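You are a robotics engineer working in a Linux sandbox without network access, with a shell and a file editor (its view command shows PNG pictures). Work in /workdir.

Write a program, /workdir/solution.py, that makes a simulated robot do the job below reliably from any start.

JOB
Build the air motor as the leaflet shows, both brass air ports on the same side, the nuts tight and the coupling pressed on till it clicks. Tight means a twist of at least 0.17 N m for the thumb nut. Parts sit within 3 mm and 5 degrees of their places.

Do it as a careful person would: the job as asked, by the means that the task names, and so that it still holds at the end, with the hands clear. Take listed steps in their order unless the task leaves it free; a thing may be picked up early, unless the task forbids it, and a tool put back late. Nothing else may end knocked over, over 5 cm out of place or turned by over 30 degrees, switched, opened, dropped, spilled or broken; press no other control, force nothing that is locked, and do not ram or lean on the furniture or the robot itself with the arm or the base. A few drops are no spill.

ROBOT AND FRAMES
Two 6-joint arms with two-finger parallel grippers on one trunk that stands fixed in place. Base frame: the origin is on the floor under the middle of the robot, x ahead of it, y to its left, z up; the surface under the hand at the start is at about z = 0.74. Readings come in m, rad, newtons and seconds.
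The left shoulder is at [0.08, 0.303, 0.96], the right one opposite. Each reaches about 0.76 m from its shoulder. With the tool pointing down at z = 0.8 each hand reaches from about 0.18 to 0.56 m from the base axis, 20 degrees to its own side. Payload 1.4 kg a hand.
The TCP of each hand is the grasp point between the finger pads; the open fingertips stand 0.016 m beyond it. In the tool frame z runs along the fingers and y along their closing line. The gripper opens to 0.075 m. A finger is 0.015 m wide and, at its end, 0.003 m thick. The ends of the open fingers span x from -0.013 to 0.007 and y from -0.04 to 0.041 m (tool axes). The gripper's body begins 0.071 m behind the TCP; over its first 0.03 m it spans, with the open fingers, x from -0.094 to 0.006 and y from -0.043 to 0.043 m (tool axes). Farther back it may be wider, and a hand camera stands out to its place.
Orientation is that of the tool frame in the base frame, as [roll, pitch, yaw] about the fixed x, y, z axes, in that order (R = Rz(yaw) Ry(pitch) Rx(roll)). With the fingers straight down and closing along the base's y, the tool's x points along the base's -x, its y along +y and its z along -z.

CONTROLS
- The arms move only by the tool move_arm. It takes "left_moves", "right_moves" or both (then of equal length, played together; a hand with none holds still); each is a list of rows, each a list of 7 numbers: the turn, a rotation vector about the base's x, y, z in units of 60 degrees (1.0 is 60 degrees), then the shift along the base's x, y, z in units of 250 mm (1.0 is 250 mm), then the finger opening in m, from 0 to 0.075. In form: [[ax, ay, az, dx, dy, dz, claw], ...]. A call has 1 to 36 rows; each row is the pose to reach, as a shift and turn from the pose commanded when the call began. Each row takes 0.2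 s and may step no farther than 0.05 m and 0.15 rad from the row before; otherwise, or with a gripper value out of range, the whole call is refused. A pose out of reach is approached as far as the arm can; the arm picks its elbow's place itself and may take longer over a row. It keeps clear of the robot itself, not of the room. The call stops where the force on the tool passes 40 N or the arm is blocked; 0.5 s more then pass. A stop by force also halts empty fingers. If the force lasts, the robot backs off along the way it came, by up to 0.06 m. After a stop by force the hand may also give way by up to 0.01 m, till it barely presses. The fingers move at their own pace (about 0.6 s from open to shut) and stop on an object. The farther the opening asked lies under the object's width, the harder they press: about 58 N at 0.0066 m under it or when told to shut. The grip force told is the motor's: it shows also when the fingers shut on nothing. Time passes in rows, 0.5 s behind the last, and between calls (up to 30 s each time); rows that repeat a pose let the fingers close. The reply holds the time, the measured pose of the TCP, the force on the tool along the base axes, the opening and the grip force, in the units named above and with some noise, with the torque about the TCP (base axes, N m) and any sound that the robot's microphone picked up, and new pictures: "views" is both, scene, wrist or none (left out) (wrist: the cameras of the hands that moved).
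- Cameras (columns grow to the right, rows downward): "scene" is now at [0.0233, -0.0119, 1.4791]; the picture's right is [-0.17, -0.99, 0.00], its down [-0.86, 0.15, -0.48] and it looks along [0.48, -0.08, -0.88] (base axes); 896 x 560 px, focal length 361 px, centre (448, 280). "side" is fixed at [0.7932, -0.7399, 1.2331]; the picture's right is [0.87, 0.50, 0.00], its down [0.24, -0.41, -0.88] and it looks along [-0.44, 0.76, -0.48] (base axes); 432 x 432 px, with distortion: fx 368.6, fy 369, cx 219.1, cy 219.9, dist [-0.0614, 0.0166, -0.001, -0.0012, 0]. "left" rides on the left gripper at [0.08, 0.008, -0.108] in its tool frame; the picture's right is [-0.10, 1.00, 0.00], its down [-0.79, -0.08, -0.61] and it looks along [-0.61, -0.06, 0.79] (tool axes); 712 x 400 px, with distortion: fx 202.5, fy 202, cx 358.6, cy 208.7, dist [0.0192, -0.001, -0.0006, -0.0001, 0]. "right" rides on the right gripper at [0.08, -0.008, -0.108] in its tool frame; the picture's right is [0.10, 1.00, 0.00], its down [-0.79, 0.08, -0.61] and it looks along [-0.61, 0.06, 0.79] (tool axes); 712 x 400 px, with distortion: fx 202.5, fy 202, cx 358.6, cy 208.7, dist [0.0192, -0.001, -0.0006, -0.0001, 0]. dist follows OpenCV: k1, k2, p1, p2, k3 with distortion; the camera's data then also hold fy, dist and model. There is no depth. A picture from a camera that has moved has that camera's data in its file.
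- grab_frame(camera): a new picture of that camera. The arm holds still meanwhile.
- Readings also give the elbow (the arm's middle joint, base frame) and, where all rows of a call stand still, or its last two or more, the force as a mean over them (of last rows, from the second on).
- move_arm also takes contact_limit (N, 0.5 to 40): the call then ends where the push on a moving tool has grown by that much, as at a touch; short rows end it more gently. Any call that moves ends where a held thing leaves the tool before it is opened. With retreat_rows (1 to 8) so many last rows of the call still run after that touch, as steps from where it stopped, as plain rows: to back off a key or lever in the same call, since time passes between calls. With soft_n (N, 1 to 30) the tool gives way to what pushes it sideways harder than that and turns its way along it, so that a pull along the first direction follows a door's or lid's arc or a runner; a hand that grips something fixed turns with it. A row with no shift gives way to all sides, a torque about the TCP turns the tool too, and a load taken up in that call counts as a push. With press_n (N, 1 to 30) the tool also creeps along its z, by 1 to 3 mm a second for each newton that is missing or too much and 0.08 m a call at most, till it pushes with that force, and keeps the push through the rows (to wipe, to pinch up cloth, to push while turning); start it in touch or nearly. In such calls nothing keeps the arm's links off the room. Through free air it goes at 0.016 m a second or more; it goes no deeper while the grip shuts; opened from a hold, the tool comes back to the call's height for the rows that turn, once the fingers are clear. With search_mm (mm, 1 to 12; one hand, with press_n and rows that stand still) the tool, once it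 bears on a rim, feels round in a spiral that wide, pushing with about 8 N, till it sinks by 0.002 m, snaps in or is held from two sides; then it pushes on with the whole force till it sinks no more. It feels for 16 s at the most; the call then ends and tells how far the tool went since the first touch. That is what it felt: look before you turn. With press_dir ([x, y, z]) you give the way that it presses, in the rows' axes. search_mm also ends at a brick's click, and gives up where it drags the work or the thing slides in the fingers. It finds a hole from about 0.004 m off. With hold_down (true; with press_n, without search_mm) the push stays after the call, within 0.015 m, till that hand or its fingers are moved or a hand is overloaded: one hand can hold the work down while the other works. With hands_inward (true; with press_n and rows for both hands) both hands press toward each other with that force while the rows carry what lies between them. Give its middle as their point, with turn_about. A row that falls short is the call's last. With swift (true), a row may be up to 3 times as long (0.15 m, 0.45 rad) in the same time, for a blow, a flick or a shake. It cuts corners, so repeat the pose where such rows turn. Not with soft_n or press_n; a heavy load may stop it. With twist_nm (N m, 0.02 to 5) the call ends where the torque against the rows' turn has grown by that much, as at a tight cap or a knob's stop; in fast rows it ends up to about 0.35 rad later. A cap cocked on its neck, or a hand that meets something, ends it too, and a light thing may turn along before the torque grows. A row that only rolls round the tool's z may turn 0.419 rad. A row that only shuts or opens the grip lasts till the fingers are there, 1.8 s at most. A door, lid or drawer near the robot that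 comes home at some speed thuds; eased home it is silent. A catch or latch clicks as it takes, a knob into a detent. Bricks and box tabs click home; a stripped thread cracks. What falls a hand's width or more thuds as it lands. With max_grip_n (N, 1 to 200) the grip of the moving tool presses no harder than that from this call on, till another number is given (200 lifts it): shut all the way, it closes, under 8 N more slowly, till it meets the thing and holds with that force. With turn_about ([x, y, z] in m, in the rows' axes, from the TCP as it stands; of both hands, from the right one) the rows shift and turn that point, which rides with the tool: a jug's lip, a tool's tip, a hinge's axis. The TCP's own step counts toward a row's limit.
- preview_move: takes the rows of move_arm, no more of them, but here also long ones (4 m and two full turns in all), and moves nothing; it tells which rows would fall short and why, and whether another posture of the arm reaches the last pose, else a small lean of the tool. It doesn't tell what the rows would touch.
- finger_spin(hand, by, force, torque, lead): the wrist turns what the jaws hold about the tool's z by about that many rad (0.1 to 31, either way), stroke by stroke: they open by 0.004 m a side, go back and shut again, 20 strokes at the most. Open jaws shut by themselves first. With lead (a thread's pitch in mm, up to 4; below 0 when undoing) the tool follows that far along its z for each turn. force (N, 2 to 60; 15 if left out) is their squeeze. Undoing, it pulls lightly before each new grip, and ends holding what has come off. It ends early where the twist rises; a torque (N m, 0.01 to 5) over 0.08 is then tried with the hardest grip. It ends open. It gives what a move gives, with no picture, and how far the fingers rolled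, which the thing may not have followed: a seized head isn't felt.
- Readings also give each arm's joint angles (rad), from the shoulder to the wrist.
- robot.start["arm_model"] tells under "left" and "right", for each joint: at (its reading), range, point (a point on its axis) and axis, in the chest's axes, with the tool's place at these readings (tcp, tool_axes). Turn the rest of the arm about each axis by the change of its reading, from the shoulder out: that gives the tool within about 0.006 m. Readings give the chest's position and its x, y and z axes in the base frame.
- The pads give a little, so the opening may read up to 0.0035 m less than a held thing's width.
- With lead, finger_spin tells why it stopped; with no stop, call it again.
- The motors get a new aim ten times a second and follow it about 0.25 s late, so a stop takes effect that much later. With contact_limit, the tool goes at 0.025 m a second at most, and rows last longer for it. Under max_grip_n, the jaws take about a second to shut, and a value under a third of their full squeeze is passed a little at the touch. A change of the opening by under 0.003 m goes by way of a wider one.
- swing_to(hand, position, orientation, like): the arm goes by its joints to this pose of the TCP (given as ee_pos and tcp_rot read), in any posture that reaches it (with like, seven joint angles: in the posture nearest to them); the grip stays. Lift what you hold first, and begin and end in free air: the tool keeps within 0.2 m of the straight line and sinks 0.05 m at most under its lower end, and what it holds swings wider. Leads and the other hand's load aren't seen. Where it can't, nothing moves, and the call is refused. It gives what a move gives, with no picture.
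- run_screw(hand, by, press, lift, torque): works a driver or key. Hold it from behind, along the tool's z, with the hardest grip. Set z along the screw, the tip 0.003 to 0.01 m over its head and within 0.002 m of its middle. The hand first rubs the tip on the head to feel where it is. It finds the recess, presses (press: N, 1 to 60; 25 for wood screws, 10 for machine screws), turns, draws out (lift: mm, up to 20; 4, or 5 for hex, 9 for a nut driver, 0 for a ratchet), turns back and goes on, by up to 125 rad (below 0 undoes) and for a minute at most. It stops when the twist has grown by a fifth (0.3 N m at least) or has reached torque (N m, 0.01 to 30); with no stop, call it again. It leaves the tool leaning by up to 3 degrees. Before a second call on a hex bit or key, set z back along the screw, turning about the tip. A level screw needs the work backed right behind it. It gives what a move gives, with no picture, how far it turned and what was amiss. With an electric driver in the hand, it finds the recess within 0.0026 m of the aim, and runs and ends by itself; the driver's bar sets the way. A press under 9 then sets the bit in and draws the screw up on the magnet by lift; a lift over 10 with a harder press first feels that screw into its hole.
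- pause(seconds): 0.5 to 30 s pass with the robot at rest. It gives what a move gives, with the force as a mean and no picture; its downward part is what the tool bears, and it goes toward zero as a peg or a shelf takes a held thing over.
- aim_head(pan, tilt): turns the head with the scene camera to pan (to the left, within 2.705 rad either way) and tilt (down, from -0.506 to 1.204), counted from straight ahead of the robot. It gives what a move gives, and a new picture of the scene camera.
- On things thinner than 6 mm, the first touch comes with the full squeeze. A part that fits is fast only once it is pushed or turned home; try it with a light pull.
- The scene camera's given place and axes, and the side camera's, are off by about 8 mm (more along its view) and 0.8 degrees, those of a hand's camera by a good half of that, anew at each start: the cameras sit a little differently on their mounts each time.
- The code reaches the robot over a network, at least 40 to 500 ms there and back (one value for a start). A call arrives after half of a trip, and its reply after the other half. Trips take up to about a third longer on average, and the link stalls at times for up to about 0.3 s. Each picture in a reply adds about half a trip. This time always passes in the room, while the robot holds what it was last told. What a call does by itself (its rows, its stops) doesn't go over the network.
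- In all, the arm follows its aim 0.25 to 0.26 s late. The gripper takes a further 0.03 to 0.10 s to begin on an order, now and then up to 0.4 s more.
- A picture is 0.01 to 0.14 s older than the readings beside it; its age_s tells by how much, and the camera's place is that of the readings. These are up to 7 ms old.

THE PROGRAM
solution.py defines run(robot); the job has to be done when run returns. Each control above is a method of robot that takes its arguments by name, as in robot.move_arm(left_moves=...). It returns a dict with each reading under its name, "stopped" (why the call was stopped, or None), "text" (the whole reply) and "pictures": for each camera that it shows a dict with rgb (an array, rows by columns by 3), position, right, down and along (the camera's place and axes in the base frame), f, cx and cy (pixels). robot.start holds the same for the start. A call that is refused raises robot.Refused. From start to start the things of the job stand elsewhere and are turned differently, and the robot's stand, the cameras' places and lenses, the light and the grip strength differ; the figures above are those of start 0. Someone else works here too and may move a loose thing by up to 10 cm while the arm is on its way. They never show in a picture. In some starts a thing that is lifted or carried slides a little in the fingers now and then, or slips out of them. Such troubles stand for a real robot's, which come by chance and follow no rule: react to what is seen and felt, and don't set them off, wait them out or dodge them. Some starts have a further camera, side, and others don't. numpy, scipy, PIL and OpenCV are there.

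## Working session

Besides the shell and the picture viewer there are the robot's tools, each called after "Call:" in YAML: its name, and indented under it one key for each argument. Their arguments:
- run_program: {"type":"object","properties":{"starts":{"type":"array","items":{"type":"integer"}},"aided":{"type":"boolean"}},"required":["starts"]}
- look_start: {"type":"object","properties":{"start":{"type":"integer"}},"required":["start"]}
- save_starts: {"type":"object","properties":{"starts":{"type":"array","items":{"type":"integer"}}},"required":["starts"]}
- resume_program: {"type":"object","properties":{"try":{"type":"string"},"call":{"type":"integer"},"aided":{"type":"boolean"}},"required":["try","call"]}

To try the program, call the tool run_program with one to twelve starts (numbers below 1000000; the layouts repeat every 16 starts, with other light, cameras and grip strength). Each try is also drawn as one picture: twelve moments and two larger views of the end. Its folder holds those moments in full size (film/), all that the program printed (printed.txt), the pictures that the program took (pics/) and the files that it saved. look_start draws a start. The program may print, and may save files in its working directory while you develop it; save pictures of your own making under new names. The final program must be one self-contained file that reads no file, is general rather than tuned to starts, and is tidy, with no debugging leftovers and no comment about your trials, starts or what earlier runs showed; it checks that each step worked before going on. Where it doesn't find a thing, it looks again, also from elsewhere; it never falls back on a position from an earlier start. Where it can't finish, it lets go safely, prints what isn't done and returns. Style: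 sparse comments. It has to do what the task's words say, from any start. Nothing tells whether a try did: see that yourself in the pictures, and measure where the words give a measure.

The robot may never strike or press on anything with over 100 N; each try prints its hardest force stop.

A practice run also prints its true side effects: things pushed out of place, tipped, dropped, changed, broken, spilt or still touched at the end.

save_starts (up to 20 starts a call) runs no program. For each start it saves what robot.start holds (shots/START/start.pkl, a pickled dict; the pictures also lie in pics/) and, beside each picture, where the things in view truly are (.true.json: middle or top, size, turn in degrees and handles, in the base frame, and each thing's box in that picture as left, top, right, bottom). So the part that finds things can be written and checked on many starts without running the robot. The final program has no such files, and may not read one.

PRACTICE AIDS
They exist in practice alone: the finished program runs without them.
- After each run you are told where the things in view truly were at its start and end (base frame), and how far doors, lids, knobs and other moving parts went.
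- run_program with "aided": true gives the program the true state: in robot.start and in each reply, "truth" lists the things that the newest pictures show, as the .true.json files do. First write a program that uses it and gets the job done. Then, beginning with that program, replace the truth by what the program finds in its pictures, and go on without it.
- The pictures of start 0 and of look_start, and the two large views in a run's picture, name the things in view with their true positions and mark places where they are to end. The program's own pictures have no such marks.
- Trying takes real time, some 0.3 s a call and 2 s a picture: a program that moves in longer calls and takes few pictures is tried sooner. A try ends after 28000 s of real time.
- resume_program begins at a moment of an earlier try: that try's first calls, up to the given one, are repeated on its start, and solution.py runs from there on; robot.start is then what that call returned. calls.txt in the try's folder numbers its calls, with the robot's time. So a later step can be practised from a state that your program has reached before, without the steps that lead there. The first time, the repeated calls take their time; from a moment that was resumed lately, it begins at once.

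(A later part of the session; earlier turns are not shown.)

```bash
cd /workdir; cat src/e_sweep.py; sed -n 1,140p src/b_shapes.py; cat dev/mk.sh dev/full.py dev/ed.py
```

```text
# ---------------------------------------------------------------- finding things anywhere on the bench

CELL = 0.004
GRID = np.stack(np.meshgrid(np.arange(0.1, 0.95, CELL), np.arange(-0.72, 0.72, CELL), indexing="ij"), -1)
COUNTS = {"cylinder": 1, "plate": 1, "nut": 2, "coupling": 1, "bearing": 2, "bearing rack": 1, "vane rack": 1,
          "base": 1, "rotor": 1}
# The ways in which parts may lie after a fall: which way is then down, in their own axes.
FALLS = {"nut": [(1, 0, 0), (0.939, 0, -0.344), (0, 0, 1)], "coupling": [(1, 0, 0)], "rotor": [(1, 0, 0)],
         "cylinder": block((0.594, -0.594), (0.805, -0.805), [0])}
LEANS = [np.eye(3), *(rot(27 * DEG * rz(a)[0]) for a in np.arange(6) * np.pi / 3)]


def from_above(view, image, height=0.0):
    """A picture laid out over the grid of the bench."""
    C = apply(inv(view.camera.pose()), np.dstack([GRID, np.full(GRID.shape[:2], TABLE + height)]))
    uv = view.pixels(C)
    return view.sample(image, uv) * (view.within(uv) & (C[..., 2] > 0.03))


def largest(mask):
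    count, labels, stats, _ = cv2.connectedComponentsWithStats(mask.astype(np.uint8), connectivity=4)
    return (labels == 1 + stats[1:, 4].argmax() if count > 1 else labels > 0).astype(np.uint8)


def round_kernel(size):
    return cv2.getStructuringElement(cv2.MORPH_ELLIPSE, (int(size / CELL) | 1,) * 2)


def free_bench(view):
    """The part of the grid that is bench top, and points on the leaflet that stands on it."""
    bench = (from_above(view, view.colour("bench")) > 0.5).astype(np.uint8)
    bench = largest(cv2.morphologyEx(bench, cv2.MORPH_OPEN, round_kernel(0.012)))
    rim = max(cv2.findContours(bench, cv2.RETR_EXTERNAL, cv2.CHAIN_APPROX_SIMPLE)[0], key=len)
    bench = cv2.fillPoly(bench, [rim], 1)
    whole = cv2.fillPoly(0 * bench, [cv2.convexHull(rim)], 1)
    notch = (whole > bench) & (GRID[..., 0] > 0.4)
    notch = cv2.morphologyEx(notch.astype(np.uint8), cv2.MORPH_OPEN, round_kernel(0.06))
    leaflet = largest(notch * cv2.dilate((from_above(view, view.colour("white")) > 0.5).astype(np.uint8), round_kernel(0.1)))
    foot = GRID[leaflet > cv2.erode(leaflet, round_kernel(0.012), borderValue=1)][::3]
    back = np.r_[0.4 * unit(foot.sum(0)), 1]
    walls = np.vstack([np.c_[foot, np.full(len(foot), TABLE)] + h * back for h in np.arange(0, 0.29, 0.02)])
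    bench = whole * cv2.morphologyEx(bench, cv2.MORPH_CLOSE, round_kernel(0.1), borderValue=0) > leaflet
    return cv2.erode(bench.astype(np.uint8), round_kernel(0.02)), walls


def in_picture(view, region):
    """The pixels that show a region of the grid."""
    uv = np.stack(np.meshgrid(*(np.arange(1.5, n, 4) for n in view.size)), -1)
    cell = ((view.on_plane(uv, TABLE)[..., :2] - GRID[0, 0]) / CELL).astype(np.float32)
    return cv2.resize(cv2.remap(region.astype(np.float32), cell[..., 1], cell[..., 0], cv2.INTER_LINEAR), view.size)


def peaks(view, shape, others, allowed, count, level):
    """Places on the bench where the picture has a blob of the shape's colour and size."""
    plain = shape.colour in ("metal", "white")
    image = view.colour("grey" if plain else shape.colour) * in_picture(view, allowed)
    for other in others:
        if isinstance(other.shape, Shape) and (plain or other.shape.colour == shape.colour):
            for blob in other.shape.blobs:
                rim = cv2.convexHull(np.round(view.project(apply(other.pose(), blob))).astype(np.int32))
                cv2.polylines(cv2.fillConvexPoly(image, rim, 0), [rim], True, 0, 3)
    level += 0.022 if shape.colour == "red" else min(shape.middle[2], 0.03)
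    image = from_above(view, image, level)
    width = min(shape.radius, 0.06) / CELL / 1.6
    score = (cv2.GaussianBlur(image, (0, 0), width) - 0.7 * cv2.GaussianBlur(image, (0, 0), 3 * width)) * allowed
    score *= score >= cv2.dilate(score, round_kernel(shape.radius + 0.01))
    found, least = [], max(0.04, 0.2 * score.max())
    while len(found) < count and score.max() > least:
        found.append(np.r_[GRID[np.unravel_index(score.argmax(), score.shape)], TABLE + level])
        score[norm(GRID - found[-1][:2]) < max(0.02, 1.2 * shape.radius)] = 0
    return found


def resting(kind, down, turn=0.0):
    """The pose of a part that rests on the level zero, with its middle over the origin."""
    shape = SHAPES[kind]
    R = rz(turn) @ ry(np.arccos(-down[2])) @ rz(-np.arctan2(down[1], down[0]))
    return pose(R, [*-(R @ shape.middle)[:2], -(np.vstack(shape.blobs) @ R[2]).min()])


def way_down(thing):
    """Of the ways in which a thing can rest, the one that it is nearest to."""
    return min(np.array([-UP, *FALLS.get(thing.name, ())]), key=lambda down: thing.pose()[2, :3] @ down)


def lying(T):
    return lean(T) > 50 * DEG


def shape_at(kind, T):
    """A rotor that lies may have rolled, so its slots are left out."""
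    return SHAPES["lying rotor" if kind == "rotor" and lying(T) else kind]


def rests(kind, fallen):
    """The ways a thing may rest over the origin, as groups of poses with their covariance."""
    shape = SHAPES[kind]
    step, side = (15 if shape.colour == "white" else 30) * DEG, max(4, shape.radius / MM / 8)
    poses = [pose(rz(a)) for a in np.arange(0, shape.period or step, step)]
    if kind == "bearing":
        poses = [pose(R, UP * 0.02) for R in LEANS] + poses * fallen
    yield poses, np.diag(spread([side, side, 0.5], [0.5, 0.5, 0.3 * step / DEG]) ** 2)
    for down in (d for d in FALLS.get(kind, ()) if fallen and d[0] >= 0):
        poses = [resting(kind, down, a) for a in np.arange(12 if down[0] else 1) * step]
        A = adjoint(inv(poses[0]))
        yield poses, A @ np.diag(spread([8, 8, 0.5], [0.5, 0.5, 9]) ** 2) @ A.T


def detect(view, kind, others, allowed, count=4, fallen=False, level=0.0):
    """Matches of a kind of thing within a region, the best first."""
    shape, matches, found = SHAPES[kind], [], []
    for point in peaks(view, shape, others, allowed, count, level):
        for poses, cov in rests(kind, fallen):
            body = Frame(Filter(), None, np.eye(4), np.zeros(6), shape_at(kind, poses[0]), kind)
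            height = TABLE + apply(poses[0], shape.middle)[2]
            x, y, _ = view.on_plane(view.project(point), height) if lying(poses[0]) else point
            match = locate(view, body, others, cov, [shifted(T, [x, y, TABLE + level]) for T in poses])
            if match and match.share > 0.5 and match.score > 0.75:
                matches.append(match)
    for match in sorted(matches, key=lambda m: 0.03 * lying(m.place) - m.score):
        if all(norm(apply(match.place, shape.middle) - apply(m.place, shape.middle)) > 0.012 for m in found):
            found.append(match)
    return found
# ---------------------------------------------------------------- edge models (sizes in mm)

def hull(discs, step=1.2):
    """Evenly spaced points and normals on the convex hull of discs (x, y, r)."""
    d = np.array(discs, float)
    a = (np.arange(721) + 0.5) * np.pi / 360
    N = np.c_[np.cos(a), np.sin(a)]
    k = (N @ d[:, :2].T + d[:, 2]).argmax(1)
    P = d[k, :2] + N * d[k, 2:]
    s = np.r_[0, np.cumsum(norm(np.diff(P, axis=0)))]
    n = max(12, int(s[-1] / step))
    t = (np.arange(n) + 0.5) * s[-1] / n
    P, N = (np.c_[np.interp(t, s, A[:, 0]), np.interp(t, s, A[:, 1])] for A in (P, N))
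    return P, unit(N)


def disc(r, x=0, y=0):
    return [(x, y, r)]


def box(x0, x1, y0, y1, r=0.2):
    return [(x, y, r) for x in (x0 + r, x1 - r) for y in (y0 + r, y1 - r)]


class Solid:
    def blocks(self, P, eye):
        """Which of the lines from the points P to the eye pass through this solid."""
        d = eye - P
        length = norm(d)
        d = d / length[:, None] + 1e-9
        a, b = (self.low - P) / d, (self.high - P) / d
        t0 = np.maximum(np.minimum(a, b).max(1), 0.8 * MM)
        t1 = np.minimum(np.maximum(a, b).min(1), length - 0.03)
        hit = t1 > t0
        if hit.any():
            t0, t1 = t0[hit, None], t1[hit, None]
            t = t0 + (t1 - t0) * np.linspace(0, 1, int((t1 - t0).max() / (1.5 * MM)) + 2)
            hit[hit] = self.inside(P[hit, None] + d[hit, None] * t[..., None]).any(1)
        return hit


class Shape(Solid):
    """Upright prisms (outline, bottom, top, edge radius) less holes, with painted rings and upright edges."""
    CELL = 0.25
    QUADRANTS = np.array([(-1, -1), (-1, 1), (1, -1), (1, 1)])

    def __init__(self, colour, solids, holes=(), rings=(), creases=(), lumps=(), period=0.0, step=1.2):
        self.colour, self.solids, self.period = colour, solids, period
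        filled = [*solids, *lumps]
        rim = np.vstack([hull(p[0])[0] for p in filled])
        self.levels = np.unique([z for p in (*filled, *holes) for z in p[1:3]])
        self.low = np.r_[rim.min(0) - 1.5, self.levels[0]] * MM
        self.high = np.r_[rim.max(0) + 1.5, self.levels[-1]] * MM
        self.height, self.radius = self.high[2], norm(rim).max() * MM
        self.middle = np.array([0, 0, np.mean(max(solids, key=lambda p: p[0][0][2])[1:3]) * MM])
        self.span = np.hypot(self.radius, max(self.middle[2], self.height - self.middle[2]))
        nx, ny = ((self.high - self.low)[:2] / MM / self.CELL).astype(int) + 1
        self.grid = np.zeros((len(self.levels) + 1, ny, nx), np.uint8)
        for value, group in ((1, filled), (0, holes)):
            for discs, z0, z1, _ in group:
                polygon = np.round((hull(discs, 0.3)[0] - self.low[:2] / MM) / self.CELL * 16).astype(np.int32)
                for i in np.nonzero((self.levels[:-1] >= z0) & (self.levels[1:] <= z1))[0]:
                    cv2.fillPoly(self.grid[i + 1], [polygon], value, shift=4)
        self.core = np.array([cv2.erode(g, np.ones((3, 3), np.uint8)) for g in self.grid])
        self.blobs = [np.array([[x, y, z] for x, y in hull(p[0], 4)[0] for z in p[1:3]]) * MM for p in solids]
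        self.skin = np.vstack([self.surface(*p[:3], 2.6 * step) for p in filled]) * MM
        self.corners = self.skin[ConvexHull(self.skin).vertices]

        # Rows: point, normals of the two faces, edge radius, kind (0 hollow, 1 proud, 2 painted).
        rows = []
        for discs, z0, z1, radius in (*solids, *holes):
            P, N = hull(discs, step)
            N = np.c_[N, np.zeros(len(P))]
            for z in (z0, z1):
                X = np.c_[P, np.full(len(P), z)]
                full = np.array([self.inside((X + 0.5 * a * N + 0.3 * b * UP) * MM, self.grid)
                                 for a, b in self.QUADRANTS]).T
                count, away = full.sum(1), -(full @ self.QUADRANTS)
                rows.append(np.c_[X * MM, N * away[:, :1], UP * away[:, 1:], (count == 1) * radius * MM,
                                  count == 1][count % 2 == 1])
        for discs, z in rings:
            rows.append([[x * MM, y * MM, z * MM, *n, 0, *UP, 0, 2] for (x, y), n in zip(*hull(discs, step))])
        for (x, y), z0, z1, a, b in creases:
            rows.append([[x * MM, y * MM, z * MM, *a, 0, *b, 0, 0.3 * MM, 1] for z in np.arange(z0 + 1, z1, 2.4)])
        self.rims = np.vstack(rows)

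    @staticmethod
    def surface(discs, z0, z1, step):
        rim = hull(discs, step)[0]
        middle = rim.mean(0)
        wall = [np.c_[rim, np.full(len(rim), z)] for z in np.linspace(z0, z1, int((z1 - z0) / (1.5 * step)) + 2)]
        top = [np.c_[middle + k * (rim[::2] - middle), np.full(len(rim[::2]), z1)] for k in (0.35, 0.7)]
        return np.vstack(wall + top)

    def inside(self, P, grid=None):
        grid = self.core if grid is None else grid
        ix, iy = (np.clip(((P[..., k] - self.low[k]) / (MM * self.CELL) + 0.5).astype(int), 0, grid.shape[2 - k] - 1)
                  for k in (0, 1))
        return grid[np.searchsorted(self.levels, P[..., 2] / MM), iy, ix] > 0

    def edges(self, eye):
        """Rows of point, tangent, outward normal and weight for the edges that face the eye."""
        X, A, B, radius, kind = np.split(self.rims, [3, 6, 9, 10], axis=1)
        a, b = (((eye - X) * N).sum(1, keepdims=True) for N in (A, B))
        contour = (kind == 1) & (a * b < 0)
        facing = np.where(kind == 1, (a > 0) | (b > 0), (b > 0) & ((a > 0) | (kind == 2)))
        out = unit(np.where(contour, A * np.abs(b) + B * np.abs(a), A + B))
        weight = facing * np.where(contour | (kind == 2), 1, np.where(kind == 1, 0.35, 0.15))
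        rows = [np.hstack([X + radius * (out - A - B), np.cross(A, B), out, weight, X + 0.1 * MM * out])]
        for discs, z0, z1, _ in self.solids:
            d = np.array(discs, float)
            e = eye[:2] / MM - d[:, :2]
            if (norm(e) < d[:, 2] + 2).any():
                continue
            z = np.linspace(z0 + 1, z1 - 1, max(2, round((z1 - z0) / 1.7)))
            for sign in (-1, 1):
                angle = np.arctan2(e[:, 1], e[:, 0]) + sign * np.arccos(d[:, 2] / norm(e))
                k = (sign * wrap(angle - angle[0])).argmax() if len(d) == 1 else self.outermost(d, angle, eye)
                n = np.array([np.cos(angle[k]), np.sin(angle[k]), 0])
                Q = (np.r_[d[k, :2], 0] + d[k, 2] * n + np.outer(z, UP)) * MM
                real = self.inside(Q - 0.4 * MM * n, self.grid) & ~self.inside(Q + 0.5 * MM * n, self.grid)
                rows.append(np.c_[Q, np.tile(np.r_[UP, n], (len(z), 1)), real, Q + 0.1 * MM * n])
        rows = np.vstack(rows)
        return rows[rows[:, 9] > 0]

    @staticmethod
    def outermost(discs, angle, eye):
        N = np.c_[np.cos(angle), np.sin(angle)]
        return (N @ discs[:, :2].T + discs[:, 2] - (N @ eye[:2] / MM)[:, None]).max(1).argmin()


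def block(xs, ys, zs):
    return [(x, y, z) for x in xs for y in ys for z in zs]


class Gripper(Solid):
    """The hand in its tool frame. Finger points are (x, distance from the pad's plane, z)."""
    INNER = np.array([(6, 0, 16), (-5.8, 0.1, 15.8), (-23.9, 0.3, -6), (-49.3, 2.3, -35), (-70, 3, -58)]) * MM
    OUTER = np.array([(6, 2.9, 16), (7.2, 7, -12.2), (8.8, 18.4, -43.6), (7, 27, -58)]) * MM
    SECTIONS = [block((-6, 6), (0, 3), [16]), block((-29, 7.2), (0, 7), [-12]), block((-52, 8.5), (1, 17), [-38]),
#!/bin/bash
# usage: mk.sh experiment.py [resume] [upto] [tries]
cd /workdir; for f in src/[a-j]*.py dev/util.py dev/hook.py "$1"; do cat $f; echo; echo; done > solution.py
echo "RESUME='${2}' or None; UPTO=${3:-None}; TRIES=${4:-3}" >> solution.py
python3 -m py_compile solution.py && echo built
import traceback
def run(robot):
    start=int(os.getcwd().split('start')[-1]) if 'start' in os.getcwd() else -1
    job=begin(robot,RESUME)
    try:
        if not RESUME:
            job.done=0; job.prepare(); job.todo=list(job.steps()); checkpoint(job,'survey')
            for t in job.scene.things: note('   ',t.name,show(t.pose()),'port %.0f'%t.port,err(t))
        for name,*step in job.todo[job.done:UPTO]:
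            note('STEP',name)
            job.attempt(*step); job.done+=1; checkpoint(job,'after '+name)
        job.clear_hands(); note('DONE'); print('DONE')
    except Exception as e:
        note('FAILED',traceback.format_exc()); print('FAILED at',job.done,repr(e))
def _p(f): return '/workdir/'+(f if '.' in f else 'src/'+f+'.py')
def sub(f,a,b,n=1):
    f=_p(f); s=open(f).read(); assert s.count(a)>=1,(f,a); assert n==0 or s.count(a)==n,(f,a,s.count(a)); open(f,'w').write(s.replace(a,b))
def cut(f,a,b,new):
    f=_p(f); s=open(f).read(); i=s.index(a); j=s.index(b,i) if b else len(s); open(f,'w').write(s[:i]+new+s[j:])
```

```bash
cd /workdir; sed -n 140,224p src/b_shapes.py; grep -n "TROUBLE\|FOUND\|MOVED\|RELAY\|STEP\|DROP" runs/038_start53/dev.log | cut -c1-220 | head -60
```

```text
    SECTIONS = [block((-6, 6), (0, 3), [16]), block((-29, 7.2), (0, 7), [-12]), block((-52, 8.5), (1, 17), [-38]),
                block((-74, 8.5), (2, 27), [-58]), block((-90, 8.5), (2, 27), [-70])]
    FINGER = [np.array(a + b) * MM for a, b in zip(SECTIONS, SECTIONS[1:])]
    BODY = [np.array(b) * MM for b in (block((-94, 7), (-48, 48), (-66, -101)), block((-84, -4), (-40, 40), (-101, -215)),
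                                       np.array(block((-13, 13), (-23, 23), (2, -25))) @ ry(37.7 * DEG) + [80, 0, -108],
                                       block((0, 75), (-16, 16), (-108, -135)))]
    FACES = [np.unique(ConvexHull(piece).equations.round(6), axis=0) for piece in FINGER + BODY]
    colour, middle, span = None, np.array([-0.04, 0, -0.07]), 0.13
    low, high = np.array([-0.097, -0.07, -0.17]), np.array([0.012, 0.07, 0.018])

    def __init__(self):
        self.gap = 0.075

    @classmethod
    def pieces(cls, gap):
        return [(p + [0, gap / 2, 0]) * [1, s, 1] for p in cls.FINGER for s in (-1, 1)] + cls.BODY

    @classmethod
    def distance(cls, P, gap, fingers=True):
        """How near the points, given in the tool frame, come to the hand."""
        P = P[(np.abs(P - [0, 0, -0.1]) < [0.125, 0.095, 0.145]).all(1)]
        if not len(P):
            return 0.03
        Q = np.c_[P[:, 0], np.abs(P[:, 1]) - gap / 2, P[:, 2]]
        return min(0.03, *(((Q if i < len(cls.FINGER) else P) @ f[:, :3].T + f[:, 3]).max(1).min()
                           for i, f in enumerate(cls.FACES) if fingers or i >= len(cls.FINGER)))

    def inside(self, P):
        x, y, z = P[..., 0], np.abs(P[..., 1]) - self.gap / 2, P[..., 2]
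        back = np.interp(-z, -self.INNER[1:, 2], self.INNER[1:, 0])
        front, thick = (np.interp(-z, -self.OUTER[:, 2], self.OUTER[:, k]) for k in (0, 1))
        finger = (z < 0.017) & (x > back - MM) & (x < front + MM) & (y > -0.8 * MM) & (y < thick + MM)
        body = (z < -0.056) & (y < np.maximum(0.029, 0.047 - self.gap / 2)) & ((z > -0.105) | (y < 0.035 - self.gap / 2))
        return finger | body

    def edges(self, eye):
        rows = []
        for sign in (-1, 1):
            for line, out in ((self.INNER, -1), (self.OUTER, 1), (np.array([self.INNER[0], self.OUTER[0]]), 0)):
                line = line * [1, sign, 1] + [0, sign * self.gap / 2, 0]
                normal = np.array([0, sign * out, 1 - abs(out)])
                if out < 0 and sign * eye[1] > self.gap / 2 - 0.006:
                    continue
                for a, b in zip(line, line[1:]):
                    for t in np.linspace(0.15, 0.85, int(np.clip(norm(b - a) / (1.5 * MM), 2, 10))):
                        p = a + t * (b - a)
                        if p[2] > (-0.045 if out > 0 else -0.022):
                            rows.append([*p, *unit(b - a), *normal, 1 if out else 3, *p])
        return np.array(rows)


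ROTOR = [(disc(4.9), 0, 9, 0.8), (disc(18), 9, 48.2, 0.5), (disc(4.9), 48.2, 77.2, 1)]


def rotor_shape():
    ways = [np.array(u) for u in ((1, 0), (0, 1), (-1, 0), (0, -1))]
    slots = [box(7, 20, -1.8, 1.8), box(-20, -7, -1.8, 1.8), box(-1.8, 1.8, 7, 20), box(-1.8, 1.8, -20, -7)]
    creases = [(17.9 * u + 1.8 * s * u[::-1], 9, 48.2, u, -s * u[::-1]) for u in ways for s in (-1, 1)]
    return Shape("metal", ROTOR, [(s, 9, 48.2, 0.3) for s in slots], creases=creases, period=np.pi / 2)


LEMON = [(0, 0, 27), (32, 0, 8), (-32, 0, 8)]
STUDS = (-32, 32)
SHAPES = {
    "base": Shape("metal", [(LEMON, 0, 16, 0.6), *((disc(2.9, x), 16, 82, 0.8) for x in STUDS)],
                  [(disc(13.15), 8, 16, 0.5), (disc(6), 0, 8, 0.3)], lumps=[(box(-5, 5, -30, -26), 3, 13, 0)],
                  period=2 * np.pi),
    "cylinder": Shape("green", [(LEMON, 0, 40, 0.6)],
                      [(disc(20.6, 0, 2), 0, 40, 0.5), *((disc(3.45, x), 0, 40, 0.5) for x in STUDS)],
                      lumps=[(box(-6, 6, -30, -26), 14, 26, 0)], period=2 * np.pi),
    "plate": Shape("dark", [(LEMON, 0, 14, 0.6)],
                   [(disc(13.05), 6, 14, 0.5), (disc(5.7), 0, 6, 0.3), *((disc(3.65, x), 0, 14, 0.5) for x in STUDS)],
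                   period=np.pi),
    "rotor": rotor_shape(),
    "lying rotor": Shape("metal", ROTOR),
    "nut": Shape("yellow", [(disc(6.9), 0, 14.2, 0.5), (disc(12.1), 14.2, 26, 0.6)], [(disc(3.1), 0, 26, 0.5)]),
    "coupling": Shape("blue", [(disc(10.9), 0, 24.4, 0.6), (disc(7.5), 24.4, 32, 0.6)]),
    "bearing": Shape("red", [(disc(12.8), 0, 8, 0.6)], [(disc(5.4), 0, 8, 0.6)], rings=[(disc(7.1), 8), (disc(11.9), 8)]),
    "vane": Shape("orange", [(box(-5.45, 5.45, -1.5, 1.5, 0.4), 0, 39, 0.4)], period=np.pi),
    "vane rack": Shape("white", [(box(-20, 20, -86, 86, 0.5), 0, 6, 0.5), (box(-11, 11, -72, 72, 0.5), 6, 18, 0.3)],
                       step=2.5, period=np.pi),
    "bearing rack": Shape("white", [(box(-25, 25, -85, 85, 0.5), 0, 16, 0.5)], [(disc(6, 0, 55), 4, 16, 0.3)],
                          lumps=[(disc(r, 0, y), z0, z1, 0) for y in (-5, -55) for r, z0, z1 in ((6, 16, 26), (4, 26, 32))],
                          step=2.5, period=2 * np.pi),
}
21:  25   78.6 STEP placing the base
34:  48  122.9 STEP the lower bearing
61:  96  225.8 TROUBLE Trouble('the bearing does not go in') 
81: 129  306.9 TROUBLE Trouble('the bearing does not go in') 
119: 196  448.1 TROUBLE Trouble('the bearing does not go in') 
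149: 253  567.0 TROUBLE Trouble('the bearing does not go in') 
153:    note('STEP',name); job.attempt(*step); job.done+=1; checkpoint(job,'after '+name); print('ok',name)
166: 253  567.0 STEP the cylinder
178: 279  614.5 DROP cylinder [324.4, 215.0, 851.6] yaw -6.2 lean 0.3
179: 280  616.5 TROUBLE Trouble('dropped') 
182: 282  622.2   FOUND cylinder [324.4, 214.9, 851.6] yaw -6.2 lean 0.3 -> [324.8, 214.9, 739.9] yaw -5.6 lean 0.0 1.27
184: 284  628.7   FOUND cylinder [324.8, 214.9, 739.9] yaw -5.5 lean 0.0 -> [326.0, 215.3, 740.0] yaw -6.1 lean 0.5 1.17
209: 320  696.9 STEP slide
233: 372  793.7 STEP the rotor
241: 386  818.4 DROP rotor [289.4, 167.6, 838.9] yaw 45.9 lean 0.9
243: 387  820.5 TROUBLE Trouble('dropped') 
246: 389  825.5   FOUND rotor [289.4, 167.6, 838.9] yaw 45.9 lean 0.9 -> [277.8, 170.8, 757.9] yaw -15.4 lean 90.1 1.06
249: 393  834.5 RELAY
260: 417  878.4   FOUND rotor [455.2, 207.8, 757.9] yaw 36.5 lean 90.0 -> [455.4, 206.3, 758.0] yaw 54.4 lean 90.1 1.03
263: 419  882.0 RELAY
270: 430  903.4 TROUBLE Trouble('the rotor slipped out of the fingers') 
273: 431  904.4 TROUBLE Stopped('the left arm was stopped: stopped in row 1 (left hand): the held thing left the tool; the commanded pose is now the measured one') 
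276: 437  916.8   FOUND rotor [458.9, 207.0, 791.9] yaw 23.9 lean 91.3 -> [443.4, 215.7, 757.9] yaw -108.8 lean 90.0 1.07
278: 439  923.9   FOUND rotor [443.1, 215.5, 757.9] yaw -108.7 lean 90.0 -> [443.0, 215.6, 757.6] yaw -117.8 lean 89.6 0.88
281: 441  927.7 RELAY
294: 469  983.2   MOVED rotor rotor [-0.8, -0.7, 0.7, -0.1, -0.2, 10.9] 1.06 > 0.88
318: 505 1052.6 STEP nut
326: 519 1077.8 DROP nut [531.9, 4.4, 817.6] yaw -0.1 lean 2.1
327: 520 1080.1 TROUBLE Trouble('dropped') 
330: 525 1091.0   FOUND nut [531.9, 4.4, 817.6] yaw -0.1 lean 2.1 -> [649.2, -18.0, 751.9] yaw -94.4 lean 90.0 0.94
332: 527 1099.0   FOUND nut [650.7, -17.8, 751.9] yaw -95.5 lean 90.0 -> [647.5, -21.4, 746.3] yaw -105.5 lean 70.1 1.23
335: 529 1102.8 RELAY
336: 529 1102.8 TROUBLE Trouble('no hand can take the nut') 
339: 536 1121.8   FOUND nut [648.5, -21.8, 746.3] yaw -105.3 lean 70.1 -> [650.3, -22.0, 746.3] yaw -107.5 lean 70.0 1.25
342: 538 1125.2 RELAY
343: 538 1125.2 TROUBLE Trouble('no hand can take the nut') 
346: 542 1139.2   FOUND nut [648.5, -23.2, 746.3] yaw -105.4 lean 70.0 -> [650.1, -22.7, 746.3] yaw -107.2 lean 70.0 1.26
349: 544 1142.9 RELAY
350: 544 1142.9 TROUBLE Trouble('no hand can take the nut') 
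354:    note('STEP',name); job.attempt(*step); job.done+=1; checkpoint(job,'after '+name); print('ok',name)
372: 544 1142.9 STEP coupling
380: 559 1174.3 DROP coupling [479.4, 224.0, 832.9] yaw -0.5 lean 1.8
382: 560 1176.4 TROUBLE Trouble('dropped') 
385: 565 1185.3   FOUND coupling [479.3, 224.0, 832.9] yaw -0.5 lean 1.8 -> [364.0, 196.1, 750.7] yaw 5.2 lean 90.0 1.15
387: 567 1191.3   FOUND coupling [363.9, 196.8, 750.7] yaw 8.5 lean 90.0 -> [364.3, 197.0, 750.7] yaw -15.4 lean 90.0 1.24
390: 569 1194.9 RELAY
401: 593 1238.6   FOUND coupling [441.7, 179.2, 740.0] yaw -104.9 lean 0.0 -> [440.8, 179.8, 740.0] yaw -0.0 lean 0.1 1.22
416: 619 1276.3 STEP plate
424: 633 1301.5 DROP plate [329.1, 125.2, 832.4] yaw 117.0 lean 0.5
425: 634 1303.6 TROUBLE Trouble('dropped') 
428: 639 1312.7   FOUND plate [329.1, 125.2, 832.4] yaw 117.0 lean 0.5 -> [329.3, 124.1, 740.0] yaw 118.0 lean 0.0 1.34
```

```bash
cd /workdir; cat dev/common.py | head -60; cat dev/fake.py; cat dev/cks.txt
```

```text
import sys,pickle,json,glob,time,os
import numpy as np
np.set_printoptions(precision=3,suppress=True,linewidth=170)
for f in sorted(glob.glob('/workdir/src/*.py')): exec(compile(open(f).read(),f,'exec'))
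exec(compile(open('/workdir/dev/util.py').read(),'util','exec'))
def moves(run):
    f=open(sorted(glob.glob('/workdir/runs/%s*/moves.pkl'%run),key=len)[0],'rb'); M={}
    try:
        while 1: m=pickle.load(f); M[m['n']]=m
    except EOFError: return M
# offline kinematic stand-in: python3 dev/fake.py RUN/ckN.pkl ...
exec(open('/workdir/dev/common.py').read())
import traceback
LOG=[]
def note(*w): LOG.append(' '.join(map(str,w)))
def state(arm): return ''
class Spy:
    class Refused(Exception): pass
    def __init__(s): s.t=0; s.n=0; s.width=0.02; s.tq=0
    def move_arm(s,**kw):
        s.n+=1
        for arm in s.job.arms:
            rows=kw.get(arm.side+'_moves')
            if not rows: continue
            assert len(rows)<=36; last=np.zeros(7)
            for r in np.array(rows):
                assert norm(r[3:6]-last[3:6])*0.25<=0.05 and norm(rotvec(rot(r[:3]*60*DEG)@rot(last[:3]*60*DEG).T))<=0.15*(3 if kw.get('swift') else 1) and 0<=r[6]<=0.075,(r,last); last=r
            T=pose(rot(last[:3]*60*DEG)@arm.command[:3,:3],arm.command[:3,3]+last[3:6]*0.25); s.t+=0.2*len(rows)+0.6
            q=joints(arm.side,T)
            if q is not None and arm.load:
                Tt=arm.tool.true_pose(q); force=arm.load*Tt[2,:3]; point=apply(arm.held.rel,arm.held.shape.middle)
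                T=forward(arm.side,q-jacobian(arm.side,q).T@np.r_[force,np.cross(point,force)]/STIFFNESS)
            s.r[arm.side+'_ee_pos']=T[:3,3]; s.r[arm.side+'_tcp_rot']=Rotation.from_matrix(T[:3,:3]).as_euler('xyz')
            s.r[arm.side+'_finger_gap']=last[6] or s.width; s.r[arm.side+'_torque']=[0,0,0.6]
        s.r['stopped']='twist' if 'twist_nm' in kw and s.job.holding else None; s.r['text']='snap'
        return dict(s.r)
    def pause(s,**kw): return dict(s.r)
    def swing_to(s,hand,position,orientation): s.r[hand+'_ee_pos']=np.array(position); s.r[hand+'_tcp_rot']=np.array(orientation); return dict(s.r)
def upgrade(job):
    job.base=job.scene.all('base')[0]; job.sought=None
    for a in job.arms: a.adrift=False; a.failures=[]
    for t in job.scene.things: t.parent=t.parent or job.world
class M: merit=1; share=1
def fake():
    Scene.fit=lambda s,view,wanted=(),extra=3:{t:M for t in wanted}
    Scene.has_moved=lambda *a:False
    Arm.view=lambda s:None
    Bench.take_stock=lambda s:None
    co=Hands.close_on
    def close_on(s,arm,thing,grip): s.robot.width=grip.width; s.holding=getattr(s,'holding',0) or grip is FLANKS; co(arm,thing,grip)
    Hands.close_on=close_on
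fake(); TRIES=1
def play(job,tag,verbose=False):
    upgrade(job); R=job.robot; R.job=job; R.r={}; job.holding=False
    for a in job.arms: R.r.update({k:v for k,v in a.reply.items() if k.startswith(a.side)})
    LOG.clear(); t0=time.time(); name='site'
    try:
        job.choose_site()
        for name,*step in job.steps(): note('STEP',name); job.attempt(*step)
        job.clear_hands(); res='ok'
    except Exception as e:
        res='FAILED %s: %r'%(name,e)
        if not isinstance(e,Trouble) or verbose: traceback.print_exc()
    picks=[l.split() for l in LOG if l.startswith('PICK')]
    print(tag,res,'%.0fs cpu, %.0fs, %d calls'%(time.time()-t0,R.t,R.n),mm(job.site[:2,3]),' '.join('%s%s%.0f'%(p[1][:2],p[2][0].upper(),180-float(p[10])) for p in picks),'relays',LOG.count('RELAY'),flush=True)
    if verbose: print('\n'.join(l for l in LOG if not l.startswith('  ')))
    return res
if __name__=='__main__':
    for p in sys.argv[1:]:
        if p!='-v': play(load(p,Spy()),p.split('/')[-2],'-v' in sys.argv)
runs/030_start10/ck26.pkl runs/030_start13/ck30.pkl runs/030_start3/ck31.pkl runs/030_start6/ck27.pkl runs/030_start9/ck35.pkl runs/031_start1/ck32.pkl runs/031_start12/ck26.pkl runs/032_start11/ck32.pkl runs/032_start14/ck25.pkl runs/032_start15/ck29.pkl runs/032_start2/ck23.pkl runs/032_start4/ck26.pkl runs/032_start5/ck25.pkl runs/032_start7/ck34.pkl runs/032_start8/ck24.pkl
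```

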